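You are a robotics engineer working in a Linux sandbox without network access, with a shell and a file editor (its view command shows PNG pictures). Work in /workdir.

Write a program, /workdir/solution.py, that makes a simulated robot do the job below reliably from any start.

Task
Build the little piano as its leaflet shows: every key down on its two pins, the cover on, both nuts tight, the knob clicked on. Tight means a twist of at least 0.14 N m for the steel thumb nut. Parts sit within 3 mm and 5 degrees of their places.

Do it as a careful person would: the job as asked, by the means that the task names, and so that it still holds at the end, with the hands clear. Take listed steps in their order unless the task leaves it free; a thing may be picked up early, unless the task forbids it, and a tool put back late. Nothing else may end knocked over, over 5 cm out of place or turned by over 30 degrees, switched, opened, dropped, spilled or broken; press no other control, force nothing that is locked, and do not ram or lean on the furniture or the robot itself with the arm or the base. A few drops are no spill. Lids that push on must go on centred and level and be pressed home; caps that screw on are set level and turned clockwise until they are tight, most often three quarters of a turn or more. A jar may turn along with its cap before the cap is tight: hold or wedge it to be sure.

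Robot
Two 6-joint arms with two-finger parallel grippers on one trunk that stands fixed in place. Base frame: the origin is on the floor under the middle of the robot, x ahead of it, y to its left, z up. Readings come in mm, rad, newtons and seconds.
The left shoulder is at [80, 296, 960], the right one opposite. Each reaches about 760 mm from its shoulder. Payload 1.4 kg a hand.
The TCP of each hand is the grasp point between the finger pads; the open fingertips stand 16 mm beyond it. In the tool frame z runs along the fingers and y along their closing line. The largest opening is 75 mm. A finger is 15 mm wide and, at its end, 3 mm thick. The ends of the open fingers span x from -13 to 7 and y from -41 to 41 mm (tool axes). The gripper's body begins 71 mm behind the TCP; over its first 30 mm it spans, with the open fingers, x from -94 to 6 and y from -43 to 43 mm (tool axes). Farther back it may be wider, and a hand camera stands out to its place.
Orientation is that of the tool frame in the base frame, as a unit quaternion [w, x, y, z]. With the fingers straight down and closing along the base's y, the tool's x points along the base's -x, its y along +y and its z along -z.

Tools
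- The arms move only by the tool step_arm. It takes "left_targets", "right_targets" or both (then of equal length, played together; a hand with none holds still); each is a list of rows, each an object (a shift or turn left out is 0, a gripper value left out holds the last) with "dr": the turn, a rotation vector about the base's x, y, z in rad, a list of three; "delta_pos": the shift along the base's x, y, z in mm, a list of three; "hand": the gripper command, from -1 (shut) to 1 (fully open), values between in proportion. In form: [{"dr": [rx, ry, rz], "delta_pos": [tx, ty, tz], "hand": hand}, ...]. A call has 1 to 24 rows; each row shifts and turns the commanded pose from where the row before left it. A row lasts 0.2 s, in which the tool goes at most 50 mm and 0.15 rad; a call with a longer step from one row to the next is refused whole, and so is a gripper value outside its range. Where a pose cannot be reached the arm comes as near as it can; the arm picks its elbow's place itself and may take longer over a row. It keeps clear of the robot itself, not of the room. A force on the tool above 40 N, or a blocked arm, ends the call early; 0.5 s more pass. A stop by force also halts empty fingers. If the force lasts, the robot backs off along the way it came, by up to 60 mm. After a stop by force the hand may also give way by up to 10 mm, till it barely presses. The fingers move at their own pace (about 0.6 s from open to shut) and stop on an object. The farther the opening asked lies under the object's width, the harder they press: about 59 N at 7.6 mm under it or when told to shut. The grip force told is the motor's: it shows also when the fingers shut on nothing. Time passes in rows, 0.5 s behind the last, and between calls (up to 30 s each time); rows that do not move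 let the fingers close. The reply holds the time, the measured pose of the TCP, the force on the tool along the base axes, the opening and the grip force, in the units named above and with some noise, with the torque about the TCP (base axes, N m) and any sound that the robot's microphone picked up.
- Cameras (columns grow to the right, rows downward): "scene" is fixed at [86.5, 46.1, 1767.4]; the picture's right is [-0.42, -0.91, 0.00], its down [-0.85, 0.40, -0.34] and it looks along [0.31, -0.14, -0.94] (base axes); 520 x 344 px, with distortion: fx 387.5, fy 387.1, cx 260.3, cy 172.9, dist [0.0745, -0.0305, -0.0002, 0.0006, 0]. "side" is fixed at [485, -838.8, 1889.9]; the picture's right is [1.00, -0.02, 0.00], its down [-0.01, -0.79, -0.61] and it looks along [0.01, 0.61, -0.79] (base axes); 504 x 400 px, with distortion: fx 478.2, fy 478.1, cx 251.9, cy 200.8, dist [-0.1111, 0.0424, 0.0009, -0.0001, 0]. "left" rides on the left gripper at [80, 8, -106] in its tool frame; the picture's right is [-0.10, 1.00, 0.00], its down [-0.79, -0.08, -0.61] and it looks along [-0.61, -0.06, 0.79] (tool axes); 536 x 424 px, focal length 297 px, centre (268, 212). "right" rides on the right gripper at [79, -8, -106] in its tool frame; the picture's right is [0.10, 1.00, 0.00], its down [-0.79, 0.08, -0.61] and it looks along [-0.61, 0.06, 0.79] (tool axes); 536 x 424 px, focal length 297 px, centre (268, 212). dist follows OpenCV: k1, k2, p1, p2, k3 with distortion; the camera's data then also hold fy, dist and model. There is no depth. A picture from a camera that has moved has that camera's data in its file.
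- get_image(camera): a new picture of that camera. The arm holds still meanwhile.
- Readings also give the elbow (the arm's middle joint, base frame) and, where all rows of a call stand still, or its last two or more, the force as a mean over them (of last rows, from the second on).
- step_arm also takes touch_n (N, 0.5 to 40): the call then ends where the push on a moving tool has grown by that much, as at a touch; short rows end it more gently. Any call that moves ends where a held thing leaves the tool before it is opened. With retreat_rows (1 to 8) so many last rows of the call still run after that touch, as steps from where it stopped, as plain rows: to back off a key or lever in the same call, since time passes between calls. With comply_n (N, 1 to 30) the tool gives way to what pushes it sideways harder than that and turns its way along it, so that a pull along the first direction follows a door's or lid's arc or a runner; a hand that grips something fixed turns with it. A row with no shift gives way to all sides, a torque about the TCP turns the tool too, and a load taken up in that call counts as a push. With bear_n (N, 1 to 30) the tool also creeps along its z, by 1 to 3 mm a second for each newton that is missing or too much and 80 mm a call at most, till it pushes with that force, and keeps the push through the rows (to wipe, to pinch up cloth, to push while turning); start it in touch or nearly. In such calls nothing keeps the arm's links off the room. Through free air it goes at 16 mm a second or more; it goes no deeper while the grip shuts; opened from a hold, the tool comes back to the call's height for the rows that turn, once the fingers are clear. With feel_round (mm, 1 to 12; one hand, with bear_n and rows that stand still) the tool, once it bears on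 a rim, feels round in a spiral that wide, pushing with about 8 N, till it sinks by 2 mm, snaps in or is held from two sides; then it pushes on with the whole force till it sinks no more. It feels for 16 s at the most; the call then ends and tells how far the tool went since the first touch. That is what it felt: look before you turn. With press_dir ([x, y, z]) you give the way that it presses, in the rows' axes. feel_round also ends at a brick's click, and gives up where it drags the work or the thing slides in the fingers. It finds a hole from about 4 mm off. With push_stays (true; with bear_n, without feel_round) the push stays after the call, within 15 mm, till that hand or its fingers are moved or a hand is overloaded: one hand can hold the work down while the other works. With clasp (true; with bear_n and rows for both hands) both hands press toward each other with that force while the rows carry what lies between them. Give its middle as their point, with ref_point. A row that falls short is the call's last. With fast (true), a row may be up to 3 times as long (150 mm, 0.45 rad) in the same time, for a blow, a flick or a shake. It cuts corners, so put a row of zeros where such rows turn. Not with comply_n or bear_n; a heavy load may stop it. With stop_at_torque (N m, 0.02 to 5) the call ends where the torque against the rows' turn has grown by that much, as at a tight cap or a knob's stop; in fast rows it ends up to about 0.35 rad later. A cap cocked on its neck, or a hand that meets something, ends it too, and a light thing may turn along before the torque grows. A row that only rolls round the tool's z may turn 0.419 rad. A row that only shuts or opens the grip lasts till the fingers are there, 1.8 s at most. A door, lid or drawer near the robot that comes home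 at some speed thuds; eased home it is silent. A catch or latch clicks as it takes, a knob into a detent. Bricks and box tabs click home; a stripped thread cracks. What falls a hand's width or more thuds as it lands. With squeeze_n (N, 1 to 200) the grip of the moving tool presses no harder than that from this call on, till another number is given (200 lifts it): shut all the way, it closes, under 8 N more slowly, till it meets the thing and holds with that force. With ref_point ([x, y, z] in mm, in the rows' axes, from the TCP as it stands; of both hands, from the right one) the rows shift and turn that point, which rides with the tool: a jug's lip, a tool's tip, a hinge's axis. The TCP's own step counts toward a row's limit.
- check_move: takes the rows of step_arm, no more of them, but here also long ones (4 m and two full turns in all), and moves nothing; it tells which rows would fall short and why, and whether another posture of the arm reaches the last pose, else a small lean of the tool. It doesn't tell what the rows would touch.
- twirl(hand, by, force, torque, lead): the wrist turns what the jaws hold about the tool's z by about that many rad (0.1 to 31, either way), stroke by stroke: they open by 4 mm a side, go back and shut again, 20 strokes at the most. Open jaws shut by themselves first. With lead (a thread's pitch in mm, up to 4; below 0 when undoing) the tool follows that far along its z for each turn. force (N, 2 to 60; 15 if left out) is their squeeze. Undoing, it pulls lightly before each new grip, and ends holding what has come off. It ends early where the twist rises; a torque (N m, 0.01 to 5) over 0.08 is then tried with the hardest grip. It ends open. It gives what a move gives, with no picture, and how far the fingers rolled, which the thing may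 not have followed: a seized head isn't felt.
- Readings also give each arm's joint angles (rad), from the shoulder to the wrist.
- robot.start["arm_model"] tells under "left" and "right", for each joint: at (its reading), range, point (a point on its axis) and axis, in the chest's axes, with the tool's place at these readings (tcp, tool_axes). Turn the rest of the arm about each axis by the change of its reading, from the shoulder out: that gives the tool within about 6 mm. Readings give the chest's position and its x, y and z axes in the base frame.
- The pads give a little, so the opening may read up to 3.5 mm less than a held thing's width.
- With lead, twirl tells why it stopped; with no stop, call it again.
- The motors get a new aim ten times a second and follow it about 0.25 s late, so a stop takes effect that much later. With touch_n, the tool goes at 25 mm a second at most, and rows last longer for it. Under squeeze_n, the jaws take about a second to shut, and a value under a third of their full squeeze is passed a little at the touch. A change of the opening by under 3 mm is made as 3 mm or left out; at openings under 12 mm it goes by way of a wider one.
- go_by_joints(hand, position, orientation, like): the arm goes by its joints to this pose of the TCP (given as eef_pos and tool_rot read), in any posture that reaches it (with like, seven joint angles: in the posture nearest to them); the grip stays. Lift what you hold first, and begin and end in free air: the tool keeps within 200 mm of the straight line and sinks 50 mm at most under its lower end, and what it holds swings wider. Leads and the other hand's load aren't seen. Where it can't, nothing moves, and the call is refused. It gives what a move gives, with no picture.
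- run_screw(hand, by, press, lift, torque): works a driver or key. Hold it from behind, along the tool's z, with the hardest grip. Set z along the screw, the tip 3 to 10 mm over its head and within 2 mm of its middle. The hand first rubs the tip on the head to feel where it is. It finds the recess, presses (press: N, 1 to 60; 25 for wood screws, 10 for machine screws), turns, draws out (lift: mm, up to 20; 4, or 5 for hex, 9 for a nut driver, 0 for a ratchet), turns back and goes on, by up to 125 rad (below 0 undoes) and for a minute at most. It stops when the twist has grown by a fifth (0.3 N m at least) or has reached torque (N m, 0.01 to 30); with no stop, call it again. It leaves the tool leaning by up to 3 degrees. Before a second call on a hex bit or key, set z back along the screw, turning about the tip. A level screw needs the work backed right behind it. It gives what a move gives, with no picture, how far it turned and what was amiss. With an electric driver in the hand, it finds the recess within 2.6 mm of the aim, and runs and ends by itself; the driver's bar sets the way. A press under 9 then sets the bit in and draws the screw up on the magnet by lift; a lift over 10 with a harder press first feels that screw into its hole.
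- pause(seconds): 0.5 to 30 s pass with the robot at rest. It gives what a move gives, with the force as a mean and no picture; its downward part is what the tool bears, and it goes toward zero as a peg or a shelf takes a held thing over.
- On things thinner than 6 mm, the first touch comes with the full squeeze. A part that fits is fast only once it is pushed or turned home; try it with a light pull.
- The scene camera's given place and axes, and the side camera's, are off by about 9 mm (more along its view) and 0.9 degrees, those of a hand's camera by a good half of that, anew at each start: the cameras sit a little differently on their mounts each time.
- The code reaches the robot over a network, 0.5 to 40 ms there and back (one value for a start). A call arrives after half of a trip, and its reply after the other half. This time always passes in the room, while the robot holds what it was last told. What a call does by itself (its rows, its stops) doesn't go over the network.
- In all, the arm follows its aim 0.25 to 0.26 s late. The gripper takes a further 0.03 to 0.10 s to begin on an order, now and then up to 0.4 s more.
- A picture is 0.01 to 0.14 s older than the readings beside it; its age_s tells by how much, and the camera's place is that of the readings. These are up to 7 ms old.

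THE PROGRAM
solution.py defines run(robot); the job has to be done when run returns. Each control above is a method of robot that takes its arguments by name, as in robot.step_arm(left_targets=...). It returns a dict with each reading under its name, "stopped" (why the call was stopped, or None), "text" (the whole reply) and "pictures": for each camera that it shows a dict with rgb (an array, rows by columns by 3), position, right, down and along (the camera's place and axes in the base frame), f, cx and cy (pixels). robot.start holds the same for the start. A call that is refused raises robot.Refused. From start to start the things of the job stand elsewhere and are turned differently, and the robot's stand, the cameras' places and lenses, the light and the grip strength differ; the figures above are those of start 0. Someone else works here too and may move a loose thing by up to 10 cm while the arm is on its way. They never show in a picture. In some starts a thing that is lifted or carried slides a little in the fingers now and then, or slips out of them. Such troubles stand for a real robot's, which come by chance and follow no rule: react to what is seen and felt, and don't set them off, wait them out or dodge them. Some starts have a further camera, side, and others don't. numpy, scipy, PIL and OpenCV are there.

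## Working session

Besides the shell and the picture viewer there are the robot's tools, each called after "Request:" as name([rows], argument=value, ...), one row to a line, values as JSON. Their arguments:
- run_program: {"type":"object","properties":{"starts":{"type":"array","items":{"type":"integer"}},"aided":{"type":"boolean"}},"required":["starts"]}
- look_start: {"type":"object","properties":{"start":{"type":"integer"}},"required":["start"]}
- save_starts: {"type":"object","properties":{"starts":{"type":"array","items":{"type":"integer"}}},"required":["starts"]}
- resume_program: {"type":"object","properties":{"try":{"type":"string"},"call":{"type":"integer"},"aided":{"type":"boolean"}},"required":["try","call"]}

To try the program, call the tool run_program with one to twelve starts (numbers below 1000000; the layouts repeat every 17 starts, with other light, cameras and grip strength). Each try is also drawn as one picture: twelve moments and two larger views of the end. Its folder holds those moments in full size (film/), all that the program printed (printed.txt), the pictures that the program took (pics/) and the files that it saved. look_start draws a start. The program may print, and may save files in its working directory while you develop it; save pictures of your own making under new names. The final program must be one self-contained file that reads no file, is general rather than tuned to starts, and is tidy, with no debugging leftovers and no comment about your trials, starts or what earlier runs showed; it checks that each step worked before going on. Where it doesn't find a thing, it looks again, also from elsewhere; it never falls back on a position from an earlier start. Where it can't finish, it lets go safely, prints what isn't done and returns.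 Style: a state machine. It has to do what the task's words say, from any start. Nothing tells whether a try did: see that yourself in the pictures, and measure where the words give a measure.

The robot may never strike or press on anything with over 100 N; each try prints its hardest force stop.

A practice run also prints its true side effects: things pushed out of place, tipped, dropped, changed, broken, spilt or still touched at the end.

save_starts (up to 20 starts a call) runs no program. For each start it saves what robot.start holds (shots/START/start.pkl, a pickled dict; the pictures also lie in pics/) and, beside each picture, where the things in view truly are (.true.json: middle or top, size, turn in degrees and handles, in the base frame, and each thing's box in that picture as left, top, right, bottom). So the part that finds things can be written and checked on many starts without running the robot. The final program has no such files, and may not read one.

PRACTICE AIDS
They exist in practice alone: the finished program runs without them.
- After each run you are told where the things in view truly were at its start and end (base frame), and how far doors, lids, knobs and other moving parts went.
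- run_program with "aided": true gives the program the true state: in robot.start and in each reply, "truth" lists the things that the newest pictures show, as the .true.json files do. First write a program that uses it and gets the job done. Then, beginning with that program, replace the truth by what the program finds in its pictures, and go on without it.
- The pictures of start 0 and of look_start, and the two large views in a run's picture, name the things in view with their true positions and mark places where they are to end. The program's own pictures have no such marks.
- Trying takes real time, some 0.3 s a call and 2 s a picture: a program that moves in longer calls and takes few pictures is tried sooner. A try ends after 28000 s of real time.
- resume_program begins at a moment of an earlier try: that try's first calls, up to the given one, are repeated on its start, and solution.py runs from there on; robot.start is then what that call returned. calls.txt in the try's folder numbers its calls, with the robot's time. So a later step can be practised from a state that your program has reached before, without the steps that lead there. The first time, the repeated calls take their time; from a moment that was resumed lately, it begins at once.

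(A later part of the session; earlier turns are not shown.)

```bash
cd /workdir; cat src/a_geom.py src/b_shapes.py
```

```text
import itertools
import math
from collections import namedtuple

import cv2
import numpy as np
from scipy.spatial.transform import Rotation

# --------------------------------------------------------------------------
# Rigid motions (4 x 4 matrices, mm and rad)
# --------------------------------------------------------------------------
DEG = math.pi / 180
UP = np.array([0.0, 0.0, 1.0])
FINGERS_DOWN = np.diag([-1.0, 1.0, -1.0])


def turn(axis, angle):
    """Rotation matrices about axis 0, 1 or 2; angle may be an array."""
    c, s = np.cos(angle), np.sin(angle)
    i, j = (axis + 1) % 3, (axis + 2) % 3
    out = np.zeros(np.shape(c) + (3, 3))
    out[..., axis, axis] = 1
    out[..., i, i] = out[..., j, j] = c
    out[..., i, j], out[..., j, i] = -s, s
    return out


def rot_exp(vector):
    return cv2.Rodrigues(np.asarray(vector, float))[0]


def rot_log(matrix):
    return Rotation.from_matrix(matrix).as_rotvec()


def pose(position=(0, 0, 0), rotation=np.eye(3)):
    position, rotation = np.asarray(position, float), np.asarray(rotation)
    out = np.zeros(np.broadcast_shapes(position.shape[:-1], rotation.shape[:-2]) + (4, 4))
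    out[..., :3, :3], out[..., :3, 3], out[..., 3, 3] = rotation, position, 1
    return out


def flat_pose(x, y, z, yaw):
    return pose((x, y, z), turn(2, yaw))


def inv(t):
    rotation = np.swapaxes(t[..., :3, :3], -1, -2)
    return pose(-(rotation @ t[..., :3, 3:])[..., 0], rotation)


def carry(t, points):
    return np.asarray(points, float) @ t[:3, :3].T + t[:3, 3]


def shifted(t, offset):
    out = t.copy()
    out[..., :3, 3] += offset
    return out


def twist_pose(twist):
    return pose(twist[:3], rot_exp(twist[3:]))


def pose_twist(t):
    return np.r_[t[:3, 3], rot_log(t[:3, :3])]


def adjoint(t):
    """Carries twists (shift, turn) from the frame t to its parent frame."""
    out = np.zeros((6, 6))
    out[:3, :3] = out[3:, 3:] = t[:3, :3]
    out[:3, 3:] = np.cross(t[:3, 3], t[:3, :3].T).T
    return out


def yaw_of(t):
    return math.atan2(t[1, 0] - t[0, 1], t[0, 0] + t[1, 1])


def tilt_of(t):
    return math.acos(np.clip(t[2, 2], -1, 1))


def wrap(angle):
    return (angle + math.pi) % (2 * math.pi) - math.pi


def unit(v):
    return v / np.maximum(np.linalg.norm(v, axis=-1, keepdims=True), 1e-9)


def tool_turn(yaw, pitch=0.0, roll=0.0):
    """Fingers down, closing across the heading yaw, their tips pitched ahead."""
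    return turn(2, yaw) @ turn(0, roll) @ turn(1, -np.asarray(pitch)) @ FINGERS_DOWN


# --------------------------------------------------------------------------
# Arm kinematics: base turn, three pitch joints, wrist swing, tool roll
# --------------------------------------------------------------------------
class Kinematics:
    JOINTS = [0, 1, 3, 4, 5, 6]
    ZERO = np.array([0, 0, 1, 1, 1, 0]) * math.pi / 2
    AXES = (2, 1, 1, 1, 0, 2)

    def __init__(self, model, chest):
        """Derives the link lengths from the model by turning it to ZERO."""
        at, limits, points, axes = (np.array(model[key], float)[self.JOINTS]
                                    for key in ("at", "range", "point", "axis"))
        t, places, self.sign = pose(chest), [], np.ones(6)
        for i, axis in enumerate(unit(axes)):
            places.append(carry(t, points[i]))
            self.sign[i] = np.sign((t[:3, :3] @ axis)[self.AXES[i]])
            rotation = rot_exp(axis * (self.ZERO[i] - at[i]))
            t = t @ pose(points[i] - rotation @ points[i], rotation)
        tcp = carry(t, model["tcp"])
        self.base = np.r_[places[0][:2], places[1][2]]
        wrist = np.r_[places[5][:2], places[4][2]]
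        chain = [self.base, places[1], places[2], places[3], wrist, wrist, tcp]
        self.links = np.diff(chain, axis=0) * [1, 0, 1]
        self.limits = np.sort((limits - self.ZERO[:, None]) * self.sign[:, None], axis=1)
        self.straight = -math.atan2(self.links[2, 0], self.links[2, 2])
        self.limits[2, 0] = max(self.limits[2, 0], self.straight + 0.25)

    def from_reading(self, angles):
        return (np.array(angles)[self.JOINTS] - self.ZERO) * self.sign

    def frames(self, q):
        """The six joints' frames and the tool's pose; q may be a stack."""
        q = np.asarray(q, float)
        place, rotation, out = self.base, np.eye(3), []
        for i in range(6):
            rotation = rotation @ turn(self.AXES[i], q[..., i])
            out.append(pose(place, rotation))
            place = place + rotation @ self.links[i]
        return out + [pose(place, rotation @ FINGERS_DOWN)]

    def forward(self, q):
        return self.frames(q)[-1]

    def jacobian(self, q):
        frames = self.frames(q)
        axes = np.array([f[:3, k] for f, k in zip(frames, self.AXES)])
        arms = frames[6][:3, 3] - np.array([f[:3, 3] for f in frames[:6]])
        return np.vstack([np.cross(axes, arms).T, axes.T])

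    def inverse(self, t):
        """Joint angles for tool poses; the elbow is straight for those out of reach."""
        rotation = t[..., :3, :3] @ FINGERS_DOWN
        wrist = t[..., :3, 3] - rotation @ self.links[5] - self.base
        heading = np.arctan2(wrist[..., 1], wrist[..., 0])
        local = turn(2, -heading) @ rotation
        pitch = np.arctan2(local[..., 0, 2], local[..., 2, 2])
        swing = -np.arcsin(np.clip(local[..., 1, 2], -1, 1))
        roll = np.arctan2(local[..., 1, 0], local[..., 1, 1])
        drop = -self.links[3, 2]
        x = np.hypot(wrist[..., 0], wrist[..., 1]) - self.links[0, 0] + drop * np.sin(pitch)
        z = wrist[..., 2] + drop * np.cos(pitch)
        upper, fore = np.linalg.norm(self.links[1:3], axis=1)
        cosine = (x * x + z * z - upper ** 2 - fore ** 2) / (2 * upper * fore)
        bend = np.arccos(np.clip(cosine, -1, 1))
        shoulder = np.arctan2(x, z) - np.arctan2(fore * np.sin(bend), upper + fore * np.cos(bend))
        elbow = bend + self.straight
        return np.stack([heading, shoulder, elbow, pitch - shoulder - elbow, swing, roll], -1)

    def room(self, q):
        """How far (rad) the joints stay from their limits and from a straight elbow."""
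        return np.minimum(q - self.limits[:, 0], self.limits[:, 1] - q).min(-1)


# --------------------------------------------------------------------------
# The kit. Every frame has its origin on the thing's underside; x runs from
# the low to the high notes, y from the keys' fronts to their tails.
# --------------------------------------------------------------------------
TABLE = 740.0
BOARD = 12.4
PITCH = 21.0
PIN_ROW = 100.0
PIN_TOP = 30.4
TOWER = 36.5
STUD_TOP = 53.0
STUDS = ((-96.0, 104.0), (96.0, 104.0))
SHAFT = (-104.0, 25.0)
SHAFT_TOP = 33.0
WHITE_X = [(i - 3.5) * PITCH for i in range(8)]
BLACK_X = [(i - 3) * PITCH for i in (0, 1, 3, 4, 5)]
NOWHERE = np.zeros(3)

# How a face stands out from what lies beyond its edge.
BRIGHT, DARK, ANY, RED = range(4)


class Shape:
    """A rigid thing as the boxes that it fills and as samples of its edges.

    An edge runs with its face on the left. It shows while that face is turned to
    the eye and the face behind it, if one is given, is turned away.
    """

    def __init__(self, name, boxes, tints=(), turns=True):
        self.name, self.tints, self.turns = name, tints, turns
        self.boxes = np.array(boxes, float).reshape(-1, 2, 3)
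        self.samples = np.zeros((0, 15))

    def add(self, points, tangents, contrast, facing, backing=NOWHERE, radius=0.0):
        columns = [np.broadcast_to(c, (len(points), 3)) for c in (points, tangents, facing, backing)]
        group = self.samples[-1, 14] + 1 if len(self.samples) else 0
        extra = np.tile([radius, contrast, group], (len(points), 1))
        self.samples = np.vstack([self.samples, np.hstack(columns + [extra])])

    def edge(self, a, b, contrast, facing=NOWHERE, backing=NOWHERE, radius=0.0):
        a, b = np.array(a, float), np.array(b, float)
        length = np.linalg.norm(b - a)
        trim = min(1.5, 0.3 * length)
        steps = np.linspace(trim, length - trim, max(2, round(1.5 * math.sqrt(length))))
        self.add(a + steps[:, None] * unit(b - a), unit(b - a), contrast, facing, backing, radius)

    def face(self, outline, z, contrast):
        for a, b in zip(outline, np.roll(outline, -1, 0)):
            self.edge((*a, z), (*b, z), contrast, UP)

    def walls(self, outline, z0, z1, contrast, radius=0.0, rim=False):
        """The foot of each wall, its upright outlines and, with rim, its top outline."""
        corners = np.c_[outline, np.zeros(len(outline))]
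        ends = np.roll(corners, -1, 0)
        normals = unit(np.cross(ends - corners, UP))
        for i, (a, b, normal) in enumerate(zip(corners, ends, normals)):
            self.edge(a + z0 * UP, b + z0 * UP, contrast, normal, radius=radius)
            after = normals[(i + 1) % len(normals)]
            if np.cross(normal, after)[2] > 0:
                self.edge(b + z0 * UP, b + z1 * UP, contrast, normal, after, radius)
                self.edge(b + z1 * UP, b + z0 * UP, contrast, after, normal, radius)
            if rim:
                self.edge(a + z1 * UP, b + z1 * UP, contrast, UP, normal, radius)

    def ring(self, centre, radius, contrast, count=10, part="top"):
        """A circle: a whole top, only its far half, or the near half of a foot."""
        out = turn(2, (np.arange(count) + 0.5) * 2 * math.pi / count)[:, :, 0]
        self.add(centre + radius * out, np.cross(UP, out), contrast,
                 out if part == "foot" else UP, out if part == "far" else NOWHERE)

    def post(self, centre, radius, z0, z1, contrast):
        self.edge((*centre, z0), (*centre, z1), contrast, radius=radius)
        self.edge((*centre, z1), (*centre, z0), contrast, radius=radius)

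    def outline(self, margin=0.0):
        (x0, y0, _), (x1, y1, _) = self.boxes[:, 0].min(0), self.boxes[:, 1].max(0)
        return np.c_[rectangle(x0 - margin, x1 + margin, y0 - margin, y1 + margin), np.zeros(4)]

    @property
    def height(self):
        return self.boxes[:, 1, 2].max()

    @property
    def middle(self):
        return self.outline().mean(0)


def rectangle(x0, x1, y0, y1):
    return np.array([(x0, y0), (x1, y0), (x1, y1), (x0, y1)], float)


def white_key(name, left, right):
    """A key whose tail spans left..right; the origin lies between its two holes."""
    outline = [(-10, -100), (10, -100)]
    outline += [(10, -63.5), (right, -63.5)] if right < 10 else []
    outline += [(right, 20), (left, 20)]
    outline += [(left, -63.5), (-10, -63.5)] if left > -10 else []
    shape = Shape(name, [(-10, -100, 0, 10, -63.5, 12), (left, -100, 0, right, 20, 12)],
                  [("light", (0, y, 12)) for y in (-40, -90, -65, -22, 0)])
    shape.face(outline, 12, BRIGHT)
    shape.walls(outline, 0, 12, BRIGHT)
    for y in (-12, 12):
        shape.ring((0, y, 12), 1.75, DARK, 8)
    return shape


def black_key():
    shape = Shape("black key", [(-4.7, -63, 0, 4.7, 20, 12), (-4.2, -59, 0, 4.2, -21, 20.5)],
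                  [("shade", (0, y, 8)) for y in (-21.5, -55, -38, -4, 13)])
    shape.walls(rectangle(-4.7, 4.7, -63, 20), 0, 12, DARK)
    shape.face(rectangle(-4.7, 4.7, -21, 20), 12, ANY)
    shape.face(rectangle(-3.8, 3.8, -59, -21), 20.5, ANY)
    for y in (-12, 12):
        shape.ring((0, y, 12), 1.75, DARK, 8)
    return shape


def key_cover():
    shape = Shape("cover", [(-107, -26, 11, 107, 24, 14), (-84, -20, 0, 84, 10, 11)],
                  [("yellow", (x, -17, 14)) for x in (0, -60, 60, -30, 30)])
    shape.face(rectangle(-75, 75, -19.5, -14.5), 14, BRIGHT)
    shape.face(rectangle(-107, 107, -26, 24), 14, ANY)
    for x, _ in STUDS:
        shape.ring((x, 0, 14), 3.3, ANY, 12)
    return shape


def thumb_nut():
    shape = Shape("nut", [(-10.5, -10.5, 0, 10.5, 10.5, 15)], [("spot", (0, 0, 15))], False)
    shape.ring((0, 0, 15), 3.2, DARK, 16)
    shape.ring((0, 0, 14.5), 10.3, ANY, 20, "far")
    shape.ring((0, 0, 0.3), 10.4, ANY, 16, "foot")
    shape.post((0, 0), 10.5, 1, 14, ANY)
    return shape


def volume_knob():
    shape = Shape("knob", [(-11, -11, 0, 11, 11, 17)], [("cream", (0, 0, 17))], False)
    shape.ring((0, 0, 17), 10.3, BRIGHT, 24)
    shape.ring((0, 0, 0), 11, BRIGHT, 20, "foot")
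    shape.post((0, 0), 11, 0, 10, BRIGHT)
    return shape


def piano_case():
    shape = Shape("case", [(-122, -6, 0, 108, 128, BOARD), (-122, 122.7, 0, 108, 128, TOWER),
                           (-122, -6, 0, -85.2, 128, 24), (85.2, -6, 0, 108, 128, 24),
                           (-122, 78, 0, -85.2, 128, TOWER), (85.2, 78, 0, 108, 128, TOWER)],
                  [("green", (-7, 61, BOARD)), ("red", (-104, 50, 24)), ("red", (97, 40, 24)),
                   ("red", (-104, 5, 24)), ("green", (60, 45, BOARD)), ("green", (-74, 45, BOARD))])
    left, right, front, back, inner, high = -120.95, 106.95, -4.9, 126.8, 86.2, TOWER - 1
    shape.walls(rectangle(left, right, front, back), 2.8, 23, RED, 1.0)
    for a, b, z in (((left, 77), (left, front), 23), ((left, front), (-inner, front), 23),
                    ((-inner, front), (-inner, 77), 23), ((-inner, 79), (-inner, 122), high),
                    ((inner, 122), (inner, 79), high), ((inner, 77), (inner, front), 23),
                    ((inner, front), (right, front), 23), ((right, front), (right, 77), 23),
                    ((right, 79), (right, back), high), ((right, back), (left, back), high),
                    ((left, back), (left, 79), high), ((-85, 123.7), (85, 123.7), high),
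                    ((-85, front), (85, front), 11.4)):
        a, b = np.array((*a, z), float), np.array((*b, z), float)
        shape.edge(a, b, RED, UP, unit(np.cross(b - a, UP)), 1.0)
    shape.face(rectangle(-84.1, 84.1, -1, 120.8)[::-1], BOARD, RED)
    for x in WHITE_X:
        shape.ring((x, 25.6, BOARD), 4.34, RED, 8)
    for x in BLACK_X:
        shape.ring((x, 47.9, BOARD), 3.6, RED, 8)
    return shape


def leaflet():
    """The sheet leans back from its foot; its box is given in the frame LEAN."""
    corners = carry(LEAN, np.c_[rectangle(-210, 210, 0, 297), np.zeros(4)])
    shape = Shape("leaflet", [(-215, -5, -170, 215, 302, 4)],
                  [("pale", carry(LEAN, (x, y, 0))) for x, y in ((-70, 95), (-195, 25), (-195, 150), (70, 150))])
    for a, b in zip(corners, np.roll(corners, -1, 0)):
        shape.edge(a, b, BRIGHT, LEAN[:3, 2])
    return shape


LEAN = pose((0, 0, 2), turn(0, 60 * DEG))
LEAFLET = leaflet()
CASE, BLACK, COVER, NUT, KNOB = piano_case(), black_key(), key_cover(), thumb_nut(), volume_knob()
KEY_C = white_key("white key C/F", -10, 4.8)
KEY_D = white_key("white key D/G/A", -4.8, 4.8)
KEY_E = white_key("white key E/B", -4.8, 10)
KEY_TOP = white_key("top white key", -10, 10)
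WHITES = (KEY_C, KEY_D, KEY_E, KEY_TOP)

# A finger's outline in the tool frame, y counted from its pad: the back edge from the
# body to the tip, then the outer ridge back to the body.
FINGER = np.array([(-70, 3.2, -58), (-45, 1.8, -30.4), (-7.15, -0.37, 11.7), (5.8, 0, 13.35),
                   (5.8, 2.7, 13.35), (5.6, 7.58, -13.3), (5.9, 24.35, -54.5), (6, 25, -70)])


def finger_outlines(width):
    return [(FINGER + (0, width / 2, 0)) * (1, side, 1) for side in (1, -1)]


def finger_shape(width):
    shape = Shape("fingers", [])
    for outline in finger_outlines(width):
        for a, b in zip(outline[1:6], outline[2:7]):
            shape.edge(a, b, ANY)
    return shape
```

```bash
cd /workdir; cat src/c_vision.py src/d_belief.py
```

```text
# --------------------------------------------------------------------------
# Seeing: shapes are laid over a picture and moved till their edges fit it
# --------------------------------------------------------------------------
Fit = namedtuple("Fit", "pose root target support seen")
DIRECTIONS = 16


def camera_pose(picture):
    axes = np.array([picture[key] for key in ("right", "down", "along")], float).T
    return pose(picture["position"], Rotation.from_matrix(axes).as_matrix())


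def behind_boxes(points, eye, boxes, margin):
    """Which points the boxes, grown by the margin, hide from the eye."""
    if not len(boxes):
        return np.zeros(len(points), bool)
    ray = (eye - points)[:, None]
    ray = np.where(np.abs(ray) < 1e-9, 1e-9, ray)
    a = (boxes[:, 0] - margin - points[:, None]) / ray
    b = (boxes[:, 1] + margin - points[:, None]) / ray
    enter, leave = np.minimum(a, b).max(2), np.maximum(a, b).min(2)
    return ((leave > np.maximum(enter, 0)) & (enter < 1)).any(1)


class Lens:
    """A pinhole camera and the pixels that its gripper leaves free."""

    def __init__(self, picture):
        self.focal = picture["f"]
        self.centre = np.array([picture["cx"], picture["cy"]]) - 0.5
        self.free = np.zeros(picture["rgb"].shape[:2], np.uint8)
        self.free[4:-4, 4:-4] = 1

    def project(self, points):
        return points[..., :2] / np.maximum(points[..., 2:], 1.0) * self.focal + self.centre

    def pixels(self, uv):
        height, width = self.free.shape
        uv = (uv + 0.5).astype(int)
        return np.clip(uv[..., 1], 0, height - 1), np.clip(uv[..., 0], 0, width - 1)

    def shows(self, points):
        return self.free[self.pixels(self.project(points))] > 0

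    def mask_gripper(self, mount, width, margin=2, fingers=True):
        outlines = [np.array([(7, y, z) for y, z in ((-90, -59), (90, -59), (90, -120), (-90, -120))])]
        outlines += finger_outlines(width) if fingers else []
        mask = np.zeros_like(self.free)
        for outline in outlines:
            uv = self.project(carry(inv(mount), outline))
            cv2.fillPoly(mask, [np.round(uv).astype(np.int32)], 1)
        disc = cv2.getStructuringElement(cv2.MORPH_ELLIPSE, (2 * margin + 1,) * 2)
        self.free = self.free & (1 - cv2.dilate(mask, disc))


class View(Lens):
    """A picture, freed of distortion, with its edge maps and tints."""

    def __init__(self, picture):
        super().__init__(picture)
        rgb = picture["rgb"]
        if picture.get("dist") is not None:
            matrix = np.diag([self.focal, self.focal, 1.0])
            matrix[:2, 2] = self.centre
            given = matrix.copy()
            given[1, 1] = picture.get("fy", self.focal)
            source = cv2.initUndistortRectifyMap(given, np.array(picture["dist"], float), None, matrix,
                                                 rgb.shape[1::-1], cv2.CV_32FC1)
            rgb = cv2.remap(rgb, *source, cv2.INTER_CUBIC)
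            self.free = self.free & cv2.remap(self.free, *source, cv2.INTER_NEAREST)
        self.rgb = rgb.astype(np.float32)
        planes = [self.rgb.mean(2), self.rgb[..., 0] - self.rgb[..., 1]]
        self.planes = [cv2.GaussianBlur(plane, (0, 0), 0.6) for plane in planes]
        self.faint = [2.5 + 0.02 * cv2.blur(planes[0], (5, 5)), np.full_like(planes[1], 5.0)]
        self.maps, self.tints = {}, None

    def edge_maps(self, reach):
        """For each contrast and direction, how strong an edge lies within reach of a pixel."""
        if reach not in self.maps:
            if reach:
                size = (2 * reach + 1,) * 2
                self.maps[reach] = np.array([cv2.blur(cv2.dilate(m, np.ones(size, np.uint8)), size)
                                             for m in self.edge_maps(0)])
            else:
                light, red = map(self.directed_edges, self.planes, self.faint)
                self.maps[0] = np.concatenate([light, np.maximum(light[:8], light[8:]), red])
        return self.maps[reach]

    @staticmethod
    def directed_edges(plane, faint):
        plane = cv2.GaussianBlur(plane, (0, 0), 0.6)
        size, angle = cv2.cartToPolar(*(cv2.Sobel(plane, -1, *d, scale=1 / 8) for d in ((1, 0), (0, 1))))
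        strength = (255 * size ** 2 / (size ** 2 + faint ** 2)).astype(np.uint8)
        angle = (angle * (256 / (2 * math.pi))).astype(np.int32).astype(np.uint8)
        return np.array([strength * (angle - np.uint8((16 * k - 13) % 256) < 26)
                         for k in range(DIRECTIONS)])

    def edge_strength(self, reach, uv, normal, contrast):
        k = np.round(np.arctan2(normal[..., 1], normal[..., 0]) * DIRECTIONS / (2 * math.pi)).astype(int)
        layer = np.choose(contrast, [k % 16, (k + 8) % 16, 16 + k % 8, 24 + k % 16])
        return self.edge_maps(reach)[(layer, *self.pixels(uv))] / 255

    def nearest_edges(self, uv, normal, contrast, reach):
        """Along each normal: the distance to the best edge within reach, and its strength."""
        steps = np.arange(-reach - 1, reach + 1.01, 0.25)
        grid = (uv[:, None, None] + steps[:, None, None] * normal[:, None, None]
                + np.array([-1, 0, 1])[:, None] * (normal[:, ::-1] * (1, -1))[:, None, None])
        grid = grid.reshape(len(uv), -1, 2).astype(np.float32)
        light, red = (cv2.remap(plane, grid, None, cv2.INTER_CUBIC).reshape(len(uv), -1, 3).mean(2)
                      for plane in self.planes)
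        profile = np.where(contrast[:, None] == RED, red, light)
        slope = (profile[:, 6:] - profile[:, :-6]) / 1.5
        slope = np.choose(contrast[:, None], [slope, -slope, np.abs(slope), slope])
        a, b, c, steps = slope[:, :-2], slope[:, 1:-1], slope[:, 2:], steps[4:-4]
        peaks = np.where((b >= a) & (b > c), np.maximum(b, 0), 0)
        best = np.arange(len(uv)), (peaks / (1 + (steps / (0.6 * reach)) ** 2)).argmax(1)
        between = 0.5 * (a - c)[best] / np.minimum((a - 2 * b + c)[best], -1e-6)
        faint = np.where(contrast == RED, *(f[self.pixels(uv)] for f in self.faint[::-1]))
        strength = peaks[best] ** 2 / (peaks[best] ** 2 + faint ** 2)
        return steps[best[1]] + 0.25 * np.clip(between, -1, 1), strength

    def tint(self, name):
        if self.tints is None:
            r, g, b = cv2.split(cv2.GaussianBlur(self.rgb, (0, 0), 0.8) + 5)
            light = (r + g + b) / 3
            small = np.where(self.free, light, np.median(light[self.free > 0]))[::4, ::4]
            around = cv2.medianBlur(np.clip(small, 1, 255).astype(np.uint8), 31)
            around = cv2.resize(around, light.shape[::-1])
            self.tints = {"light": (light > 1.15 * around) & (np.abs(r - b) < 0.25 * light),
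                          "shade": light < 0.92 * around,
                          "spot": light < 0.8 * cv2.medianBlur(np.clip(light, 0, 255).astype(np.uint8), 15),
                          "cream": (light > 1.1 * around) & (r > 1.04 * b) & (r < 1.6 * b),
                          "yellow": (np.minimum(r, g) > 1.3 * b) & (light > around),
                          "pale": cv2.blur(light, (7, 7)) > 0.85 * np.median(small),
                          "red": r > 1.35 * g, "green": g > 1.15 * r}
        return self.tints[name]

    def trace(self, samples, poses):
        """Where the samples lie for one or many poses in the camera frame."""
        rotation = np.swapaxes(poses[..., :3, :3], -1, -2)
        points = samples[:, :3] @ rotation + poses[..., None, :3, 3]
        tangents, facing, backing = (samples[:, k:k + 3] @ rotation for k in (3, 6, 9))
        to_eye = -unit(points)
        shown = ((facing * to_eye).sum(-1) >= 0.1 * samples[:, 6:9].any(1)) & ((backing * to_eye).sum(-1) <= 0)
        outward = np.cross(tangents, to_eye)
        shown &= (outward ** 2).sum(-1) > 0.04
        points = points + samples[:, 12:13] * unit(outward)
        return points, -unit(outward[..., :2]), shown

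    def visible(self, shape, at, others):
        """The samples that show at this pose, and their share of those that might."""
        points, _, shown = self.trace(shape.samples, at)
        if shape is not LEAFLET:
            shown &= ~behind_boxes(carry(inv(at), points), inv(at)[:3, 3], shape.boxes, -0.7)
        possible = shown.sum()
        shown &= self.shows(points)
        for other, place in others:
            shown[shown] = ~behind_boxes(carry(inv(place), points[shown]), inv(place)[:3, 3], other.boxes, 0.7)
        return shape.samples[shown], shown.sum() / max(possible, 1)

    def linearise(self, samples, at):
        """Pixels, their normals and how the pixels move with a twist of the shape."""
        points, normal, _ = self.trace(samples, at)
        lens = np.zeros((len(points), 2, 3))
        lens[:, 0, 0] = lens[:, 1, 1] = 1
        lens[:, :, 2] = -points[:, :2] / points[:, 2:]
        shift = (self.focal / points[:, 2, None, None] * lens) @ at[:3, :3]
        motion = np.concatenate([shift, np.cross(samples[:, None, :3], shift)], 2)
        return self.project(points), normal, motion, self.focal / points[:, 2]

    def search(self, shape, guess, spread, others):
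        """The pose within the spread (a twist covariance) whose edges meet most in the picture."""
        rng, root = np.random.default_rng(0), np.linalg.cholesky(spread + 1e-12 * np.eye(6))
        cloud, best, jitter = None, np.zeros(6), None
        for reach in (12, 6, 3, 1):
            samples, _ = self.visible(shape, guess @ twist_pose(root @ best), others)
            if len(samples) < 8:
                break
            samples = samples[::1 + len(samples) // 160]
            uv, normal, motion, _ = self.linearise(samples, guess @ twist_pose(root @ best))
            motion = motion @ root
            stiffness = np.einsum("nik,nil->kl", motion, motion) / len(uv)
            if cloud is None and reach > 1 and np.trace(stiffness) < 2 * reach ** 2:
                continue
            for _ in range(2):
                noise = rng.standard_normal((1000, 6))
                cloud = noise if cloud is None else np.repeat(cloud, 25, 0) + noise @ jitter.T
                moved = uv + np.einsum("nik,mk->mni", motion, cloud - best, optimize=True)
                score = self.edge_strength(reach, moved, normal, samples[:, 13].astype(int)).mean(1)
                cloud = cloud[np.argsort(0.004 * (cloud ** 2).sum(1) - score)[:40]]
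                jitter = np.linalg.cholesky(np.linalg.inv(4 * np.eye(6) + 3 * stiffness / reach ** 2))
            best = cloud[0]
        return guess @ twist_pose(root @ best)

    def fit(self, shape, guess, spread, others=()):
        """Fits a shape near its guessed pose; None if too little of it shows.

        The picture holds the twist d away from the fitted pose to root @ d = target.
        """
        at, prior = self.search(shape, guess, spread, others), np.linalg.inv(spread + 1e-12 * np.eye(6))
        for step, reach in enumerate((3.5, 2.5, 2.0, 2.0)):
            if step % 2 == 0:
                samples, seen = self.visible(shape, at, others)
            if len(samples) < 8:
                return None
            uv, normal, motion, scale = self.linearise(samples, at)
            gap, strength = self.nearest_edges(uv, normal, samples[:, 13].astype(int), reach)
            rows = np.einsum("ni,nik->nk", normal, motion)
            offset, twist = pose_twist(inv(guess) @ at), np.zeros(6)
            for _ in range(4):
                miss = gap - rows @ twist
                weight = strength / (1 + (miss / (0.25 * reach)) ** 2) / (0.4 ** 2 + (0.2 * scale) ** 2)
                information = rows.T @ (weight[:, None] * rows)
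                twist = np.linalg.solve(information + prior, rows.T @ (weight * gap) - prior @ offset)
            at = at @ twist_pose(twist)
        miss = gap - rows @ twist
        basis, root = np.linalg.qr(np.sqrt(weight)[:, None] * rows)
        support = np.mean(strength / (1 + (miss / (0.7 + 0.25 * scale)) ** 4))
        return Fit(at, root, basis.T @ (np.sqrt(weight) * miss), support, seen)

    def propose(self, shape, camera, spots, reach=3):
        """Scores the shape lying flat with its first tinted point at each spot, any way round."""
        (tint, anchor), to_camera = shape.tints[0], inv(camera)
        points = carry(to_camera, np.c_[spots, np.full(len(spots), TABLE + anchor[2])])
        spots = spots[self.shows(points) & self.tint(tint)[self.pixels(self.project(points))]]
        turns = turn(2, np.arange(0, 360, 4 if shape.turns else 360) * DEG)
        rotation = np.tile(turns, (len(spots), 1, 1))
        places = np.repeat(np.c_[spots, np.full(len(spots), TABLE + anchor[2])], len(turns), 0)
        places = places - rotation @ np.array(anchor, float)
        for tint, point in shape.tints[1:]:
            points = carry(to_camera, places + rotation @ np.array(point, float))
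            keep = self.tint(tint)[self.pixels(self.project(points))] | ~self.shows(points)
            rotation, places = rotation[keep], places[keep]
        poses = pose(places, rotation)
        for count, samples in ((1500, shape.samples[::1 + len(shape.samples) // 40]), (300, shape.samples)):
            scores = [np.zeros(0)]
            for first in range(0, len(poses), 2000):
                points, normal, shown = self.trace(samples, to_camera @ poses[first:first + 2000])
                seen = shown & self.shows(points)
                strength = self.edge_strength(reach, self.project(points), normal, samples[:, 13].astype(int))
                scores.append((strength * seen).sum(1) / (0.7 * seen.sum(1) + 0.3 * shown.sum(1) + 1))
            scores = np.concatenate(scores)
            order = np.argsort(-scores)[:count]
            poses, scores = poses[order], scores[order]
        return poses, scores

    def candidates(self, shapes, camera, spread, others, tries):
        """Fits of the shapes lying on the table, the best first, with their poses there.

        spread is the camera's twist covariance in the base frame.
        """
        spots = table_spots(camera[:2, 3], 450, 3.0 if shapes[0].turns else 1.5)
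        proposals = [(score, shape, at) for shape in shapes for at, score in zip(*self.propose(shape, camera, spots))]
        tried, found = [], []
        for score, shape, at in sorted(proposals, key=lambda p: -p[0]):
            if score < 0.35 or len(tried) >= tries:
                break
            middle = carry(at, shape.middle)
            if any(shape is s and np.linalg.norm(middle - m) < 14 and at[:2, 0] @ x > 0.9 for s, m, x in tried):
                continue
            if any(covers(s, camera @ place, middle, 2) for s, place in others):
                continue
            tried.append((shape, middle, at[:2, 0]))
            to_part = adjoint(inv(at))
            doubt = to_part @ spread @ to_part.T + flat_spread(shape, 3, 3 * DEG)
            fit = self.fit(shape, inv(camera) @ at, doubt, others)
            if fit:
                found.append((shape, fit))
        return sorted(found, key=lambda f: -f[1].support)


def table_spots(centre, reach, step):
    line = np.arange(-reach, reach, step)
    return np.stack(np.meshgrid(line, line), -1).reshape(-1, 2) + centre


def covers(shape, at, point, margin):
    local = carry(inv(at), point + UP)
    low, high = shape.boxes[:, 0] - margin, shape.boxes[:, 1] + margin
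    return ((local > low) & (local < high)).all(1).any()


def flat_spread(shape, shift, angle):
    """The twist covariance of a thing that slides and turns about its middle on the table."""
    about = adjoint(pose(shape.middle))
    return about @ spread_of((shift, shift, 0.2), (0.002, 0.002, angle * shape.turns + 1e-4)) @ about.T


# --------------------------------------------------------------------------
# One Kalman filter holds the arms' true build and the things' places
# --------------------------------------------------------------------------
class Belief:
    def __init__(self):
        self.mean, self.cov = np.zeros(0), np.zeros((0, 0))
        self.first_mean, self.first_sigma = np.zeros(0), np.zeros(0)

    def allot(self, sigma, mean=0.0):
        """Adds unknowns and returns their indices."""
        index = len(self.mean) + np.arange(len(sigma))
        mean = np.broadcast_to(mean, len(sigma))
        self.mean, self.first_mean = np.r_[self.mean, mean], np.r_[self.first_mean, mean]
        self.first_sigma = np.r_[self.first_sigma, sigma]
        self.cov = np.pad(self.cov, (0, len(sigma)))
        self.cov[index, index] = np.square(sigma)
        return index

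    def fade(self, index, kept):
        """Lets unknowns of zero mean drift, keeping only a share of what is known."""
        self.mean[index] *= kept
        self.cov[index] *= kept
        self.cov[:, index] *= kept
        self.cov[index, index] += (1 - kept ** 2) * self.first_sigma[index] ** 2

    def surprise(self, rows, gap):
        return gap @ np.linalg.solve(rows @ self.cov @ rows.T + np.eye(len(gap)), gap)

    def absorb(self, rows, gap):
        """Takes in readings of unit noise; a surprising one counts for less."""
        noise = max(1.0, self.surprise(rows, gap) / 20) ** 2
        shared = rows @ self.cov
        gain = np.linalg.solve(shared @ rows.T + noise * np.eye(len(gap)), shared).T
        self.mean = self.mean + gain @ gap
        self.cov = self.cov - gain @ shared
        self.cov = (self.cov + self.cov.T) / 2


# Joint readings, and on which side of its play each joint rests (-1..1).
Stance = namedtuple("Stance", "q play")


class ArmModel:
    """Where the tool and the camera truly are for given joint readings."""

    def __init__(self, belief, start, side):
        self.belief = belief
        self.kinematics = Kinematics(start["arm_model"][side], start["chest position"])
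        self.given_mount = inv(read_pose(start, side)) @ camera_pose(start["pictures"][side])
        self.offset = belief.allot([3.5 * DEG] * 6)
        self.footing = belief.allot([10, 10, 10, 1.5 * DEG, 1.5 * DEG, 0.1 * DEG])
        self.mounting = belief.allot([4.5] * 3 + [0.55 * DEG] * 3)
        self.play = belief.allot(np.array([8, 3, 3, 4, 8, 8]) * 0.01 * DEG,
                                 np.array([13, 0, 0, 0, 6, 6]) * 0.01 * DEG)
        self.sag = belief.allot([0.5 * DEG] * 3)
        self.slop = belief.allot([0.08 * DEG, 0.06 * DEG, 0.06 * DEG] + [0.12 * DEG] * 3)
        self.pictured = Stance(np.zeros(6), np.zeros(6))

    def mount(self):
        return self.given_mount @ twist_pose(self.belief.mean[self.mounting])

    def base(self):
        at = self.kinematics.base
        return pose(at) @ twist_pose(self.belief.mean[self.footing]) @ pose(-at)

    def kept(self, q):
        """How much of the slop that the last picture showed still holds at q."""
        return np.exp(-np.linalg.norm(q - self.pictured.q, axis=-1, keepdims=True) / 0.3)

    def levers(self, q):
        frames = self.kinematics.frames(q)
        reach = [np.linalg.norm(f[..., :2, 3] - self.kinematics.base[:2], axis=-1) for f in frames]
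        return np.stack([(reach[5] + reach[6]) / 2 - reach[i] for i in (1, 2, 3)], -1) / 400

    def deviation(self, q, play):
        x = self.belief.mean
        out = x[self.offset] - x[self.play] * play + x[self.slop] * self.kept(q)
        out[..., 1:4] += x[self.sag] * self.levers(q)
        return out

    def tool(self, stance):
        return self.base() @ self.kinematics.forward(stance.q + self.deviation(*stance))

    def angles_for(self, tool, play=0.0):
        """The readings that bring the tool to true poses, and the room that they leave."""
        true = self.kinematics.inverse(inv(self.base()) @ tool)
        q = true - self.deviation(true - self.belief.mean[self.offset], play)
        return q, np.minimum(self.kinematics.room(q), true[..., 2] - self.kinematics.straight - 0.15)

    def camera_motion(self, stance):
        """The camera's twist in the base frame for a change of each unknown."""
        frames = self.base() @ np.array(self.kinematics.frames(stance.q + self.deviation(*stance)))
        screws = np.array([adjoint(f)[:, 3 + k] for f, k in zip(frames, Kinematics.AXES)]).T
        out = np.zeros((6, len(self.belief.mean)))
        out[:, self.offset] = out[:, self.slop] = screws
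        out[:, self.play] = -screws * stance.play
        out[:, self.sag] = screws[:, 1:4] * self.levers(stance.q)
        out[:, self.footing] = adjoint(self.base() @ pose(self.kinematics.base))
        out[:, self.mounting] = adjoint(frames[6] @ self.mount())
        return out

    def begin_picture(self, stance):
        moved = np.abs(stance.q - self.pictured.q).max() > 0.0012
        self.belief.fade(self.slop, self.kept(stance.q)[0] * (0.8 if moved else 0.99))
        self.pictured = stance


def read_pose(reply, side):
    w, x, y, z = reply[side + "_tool_rot"]
    return pose(reply[side + "_eef_pos"], Rotation.from_quat([x, y, z, w]).as_matrix())


class Thing:
    """A part of the kit. It lies on the table, is held by an arm or sits on the case."""

    def __init__(self, belief, shape, at, sigma=(30, 30, 0.3)):
        self.belief, self.shape = belief, shape
        self.holder = self.grip = self.carrier = self.seat = None
        self.index = belief.allot(sigma, (*at[:2, 3], yaw_of(at)))
        self.sightings = self.misses = 0

    @property
    def pose(self):
        if self.holder:
            return self.holder.tool @ self.grip
        if self.carrier:
            return self.carrier.pose @ self.seat
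        x, y, yaw = self.belief.mean[self.index]
        return flat_pose(x, y, TABLE, yaw)

    @property
    def middle(self):
        return carry(self.pose, self.shape.middle)

    @property
    def loose(self):
        return not (self.holder or self.carrier)

    def motion(self):
        """Its twist in the base frame for a change of each unknown."""
        if self.carrier:
            return self.carrier.motion()
        out = np.zeros((6, len(self.belief.mean)))
        out[:, self.index] = adjoint(pose(self.pose[:3, 3]))[:, [0, 1, 5]]
        return out

    def doubt(self, shift, angle):
        """Allows for the thing having been moved by about so much."""
        self.belief.cov[self.index, self.index] += np.square([shift, shift, angle])

    def lay(self, at, shift, angle):
        self.holder = self.carrier = None
        self.belief.fade(self.index, 0.0)
        self.belief.mean[self.index] = *at[:2, 3], yaw_of(at)
        self.belief.cov[self.index, self.index] = np.square([shift, shift, angle])


def sighting_rows(model, stance, thing):
    """Where the camera should see the thing, and how that twists with each unknown."""
    at = thing.pose
    rows = adjoint(inv(at)) @ (thing.motion() - model.camera_motion(stance))
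    return inv(model.tool(stance) @ model.mount()) @ at, rows


def sighting_equation(model, stance, thing, fit):
    """A fit of a thing (of the fingers, for None) as a reading for the filter."""
    if thing is None:
        expected, rows = inv(model.mount()), np.zeros((6, len(model.belief.mean)))
        rows[:, model.mounting] = -adjoint(model.mount())
        wobble = spread_of(0.3, 0.25 * DEG)
    else:
        expected, rows = sighting_rows(model, stance, thing)
        wobble = spread_of(0.04, 0.03 * DEG) if thing.shape is CASE else spread_of(0.3, 0.35 * DEG)
    noise = np.linalg.cholesky(np.eye(6) + fit.root @ wobble @ fit.root.T)
    gap = fit.target - fit.root @ pose_twist(inv(fit.pose) @ expected)
    return np.linalg.solve(noise, fit.root @ rows), np.linalg.solve(noise, gap)


def spread_of(shift, angle):
    return np.diag(np.r_[np.broadcast_to(shift, 3), np.broadcast_to(angle, 3)] ** 2.0)


def replay(belief, shots):
    """Runs the filter over the shots again, linearised about its present mean."""
    about, equations = belief.mean.copy(), []
    for model, stance, sightings in shots:
        about[model.slop] = 0
    belief.mean = about.copy()
    for model, stance, sightings in shots:
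        equations.append([sighting_equation(model, stance, *s) for s in sightings])
    belief.mean, belief.cov = belief.first_mean.copy(), np.diag(belief.first_sigma ** 2)
    for (model, stance, _), shot in zip(shots, equations):
        model.begin_picture(stance)
        for rows, gap in shot:
            belief.absorb(rows, gap - rows @ (belief.mean - about))
```

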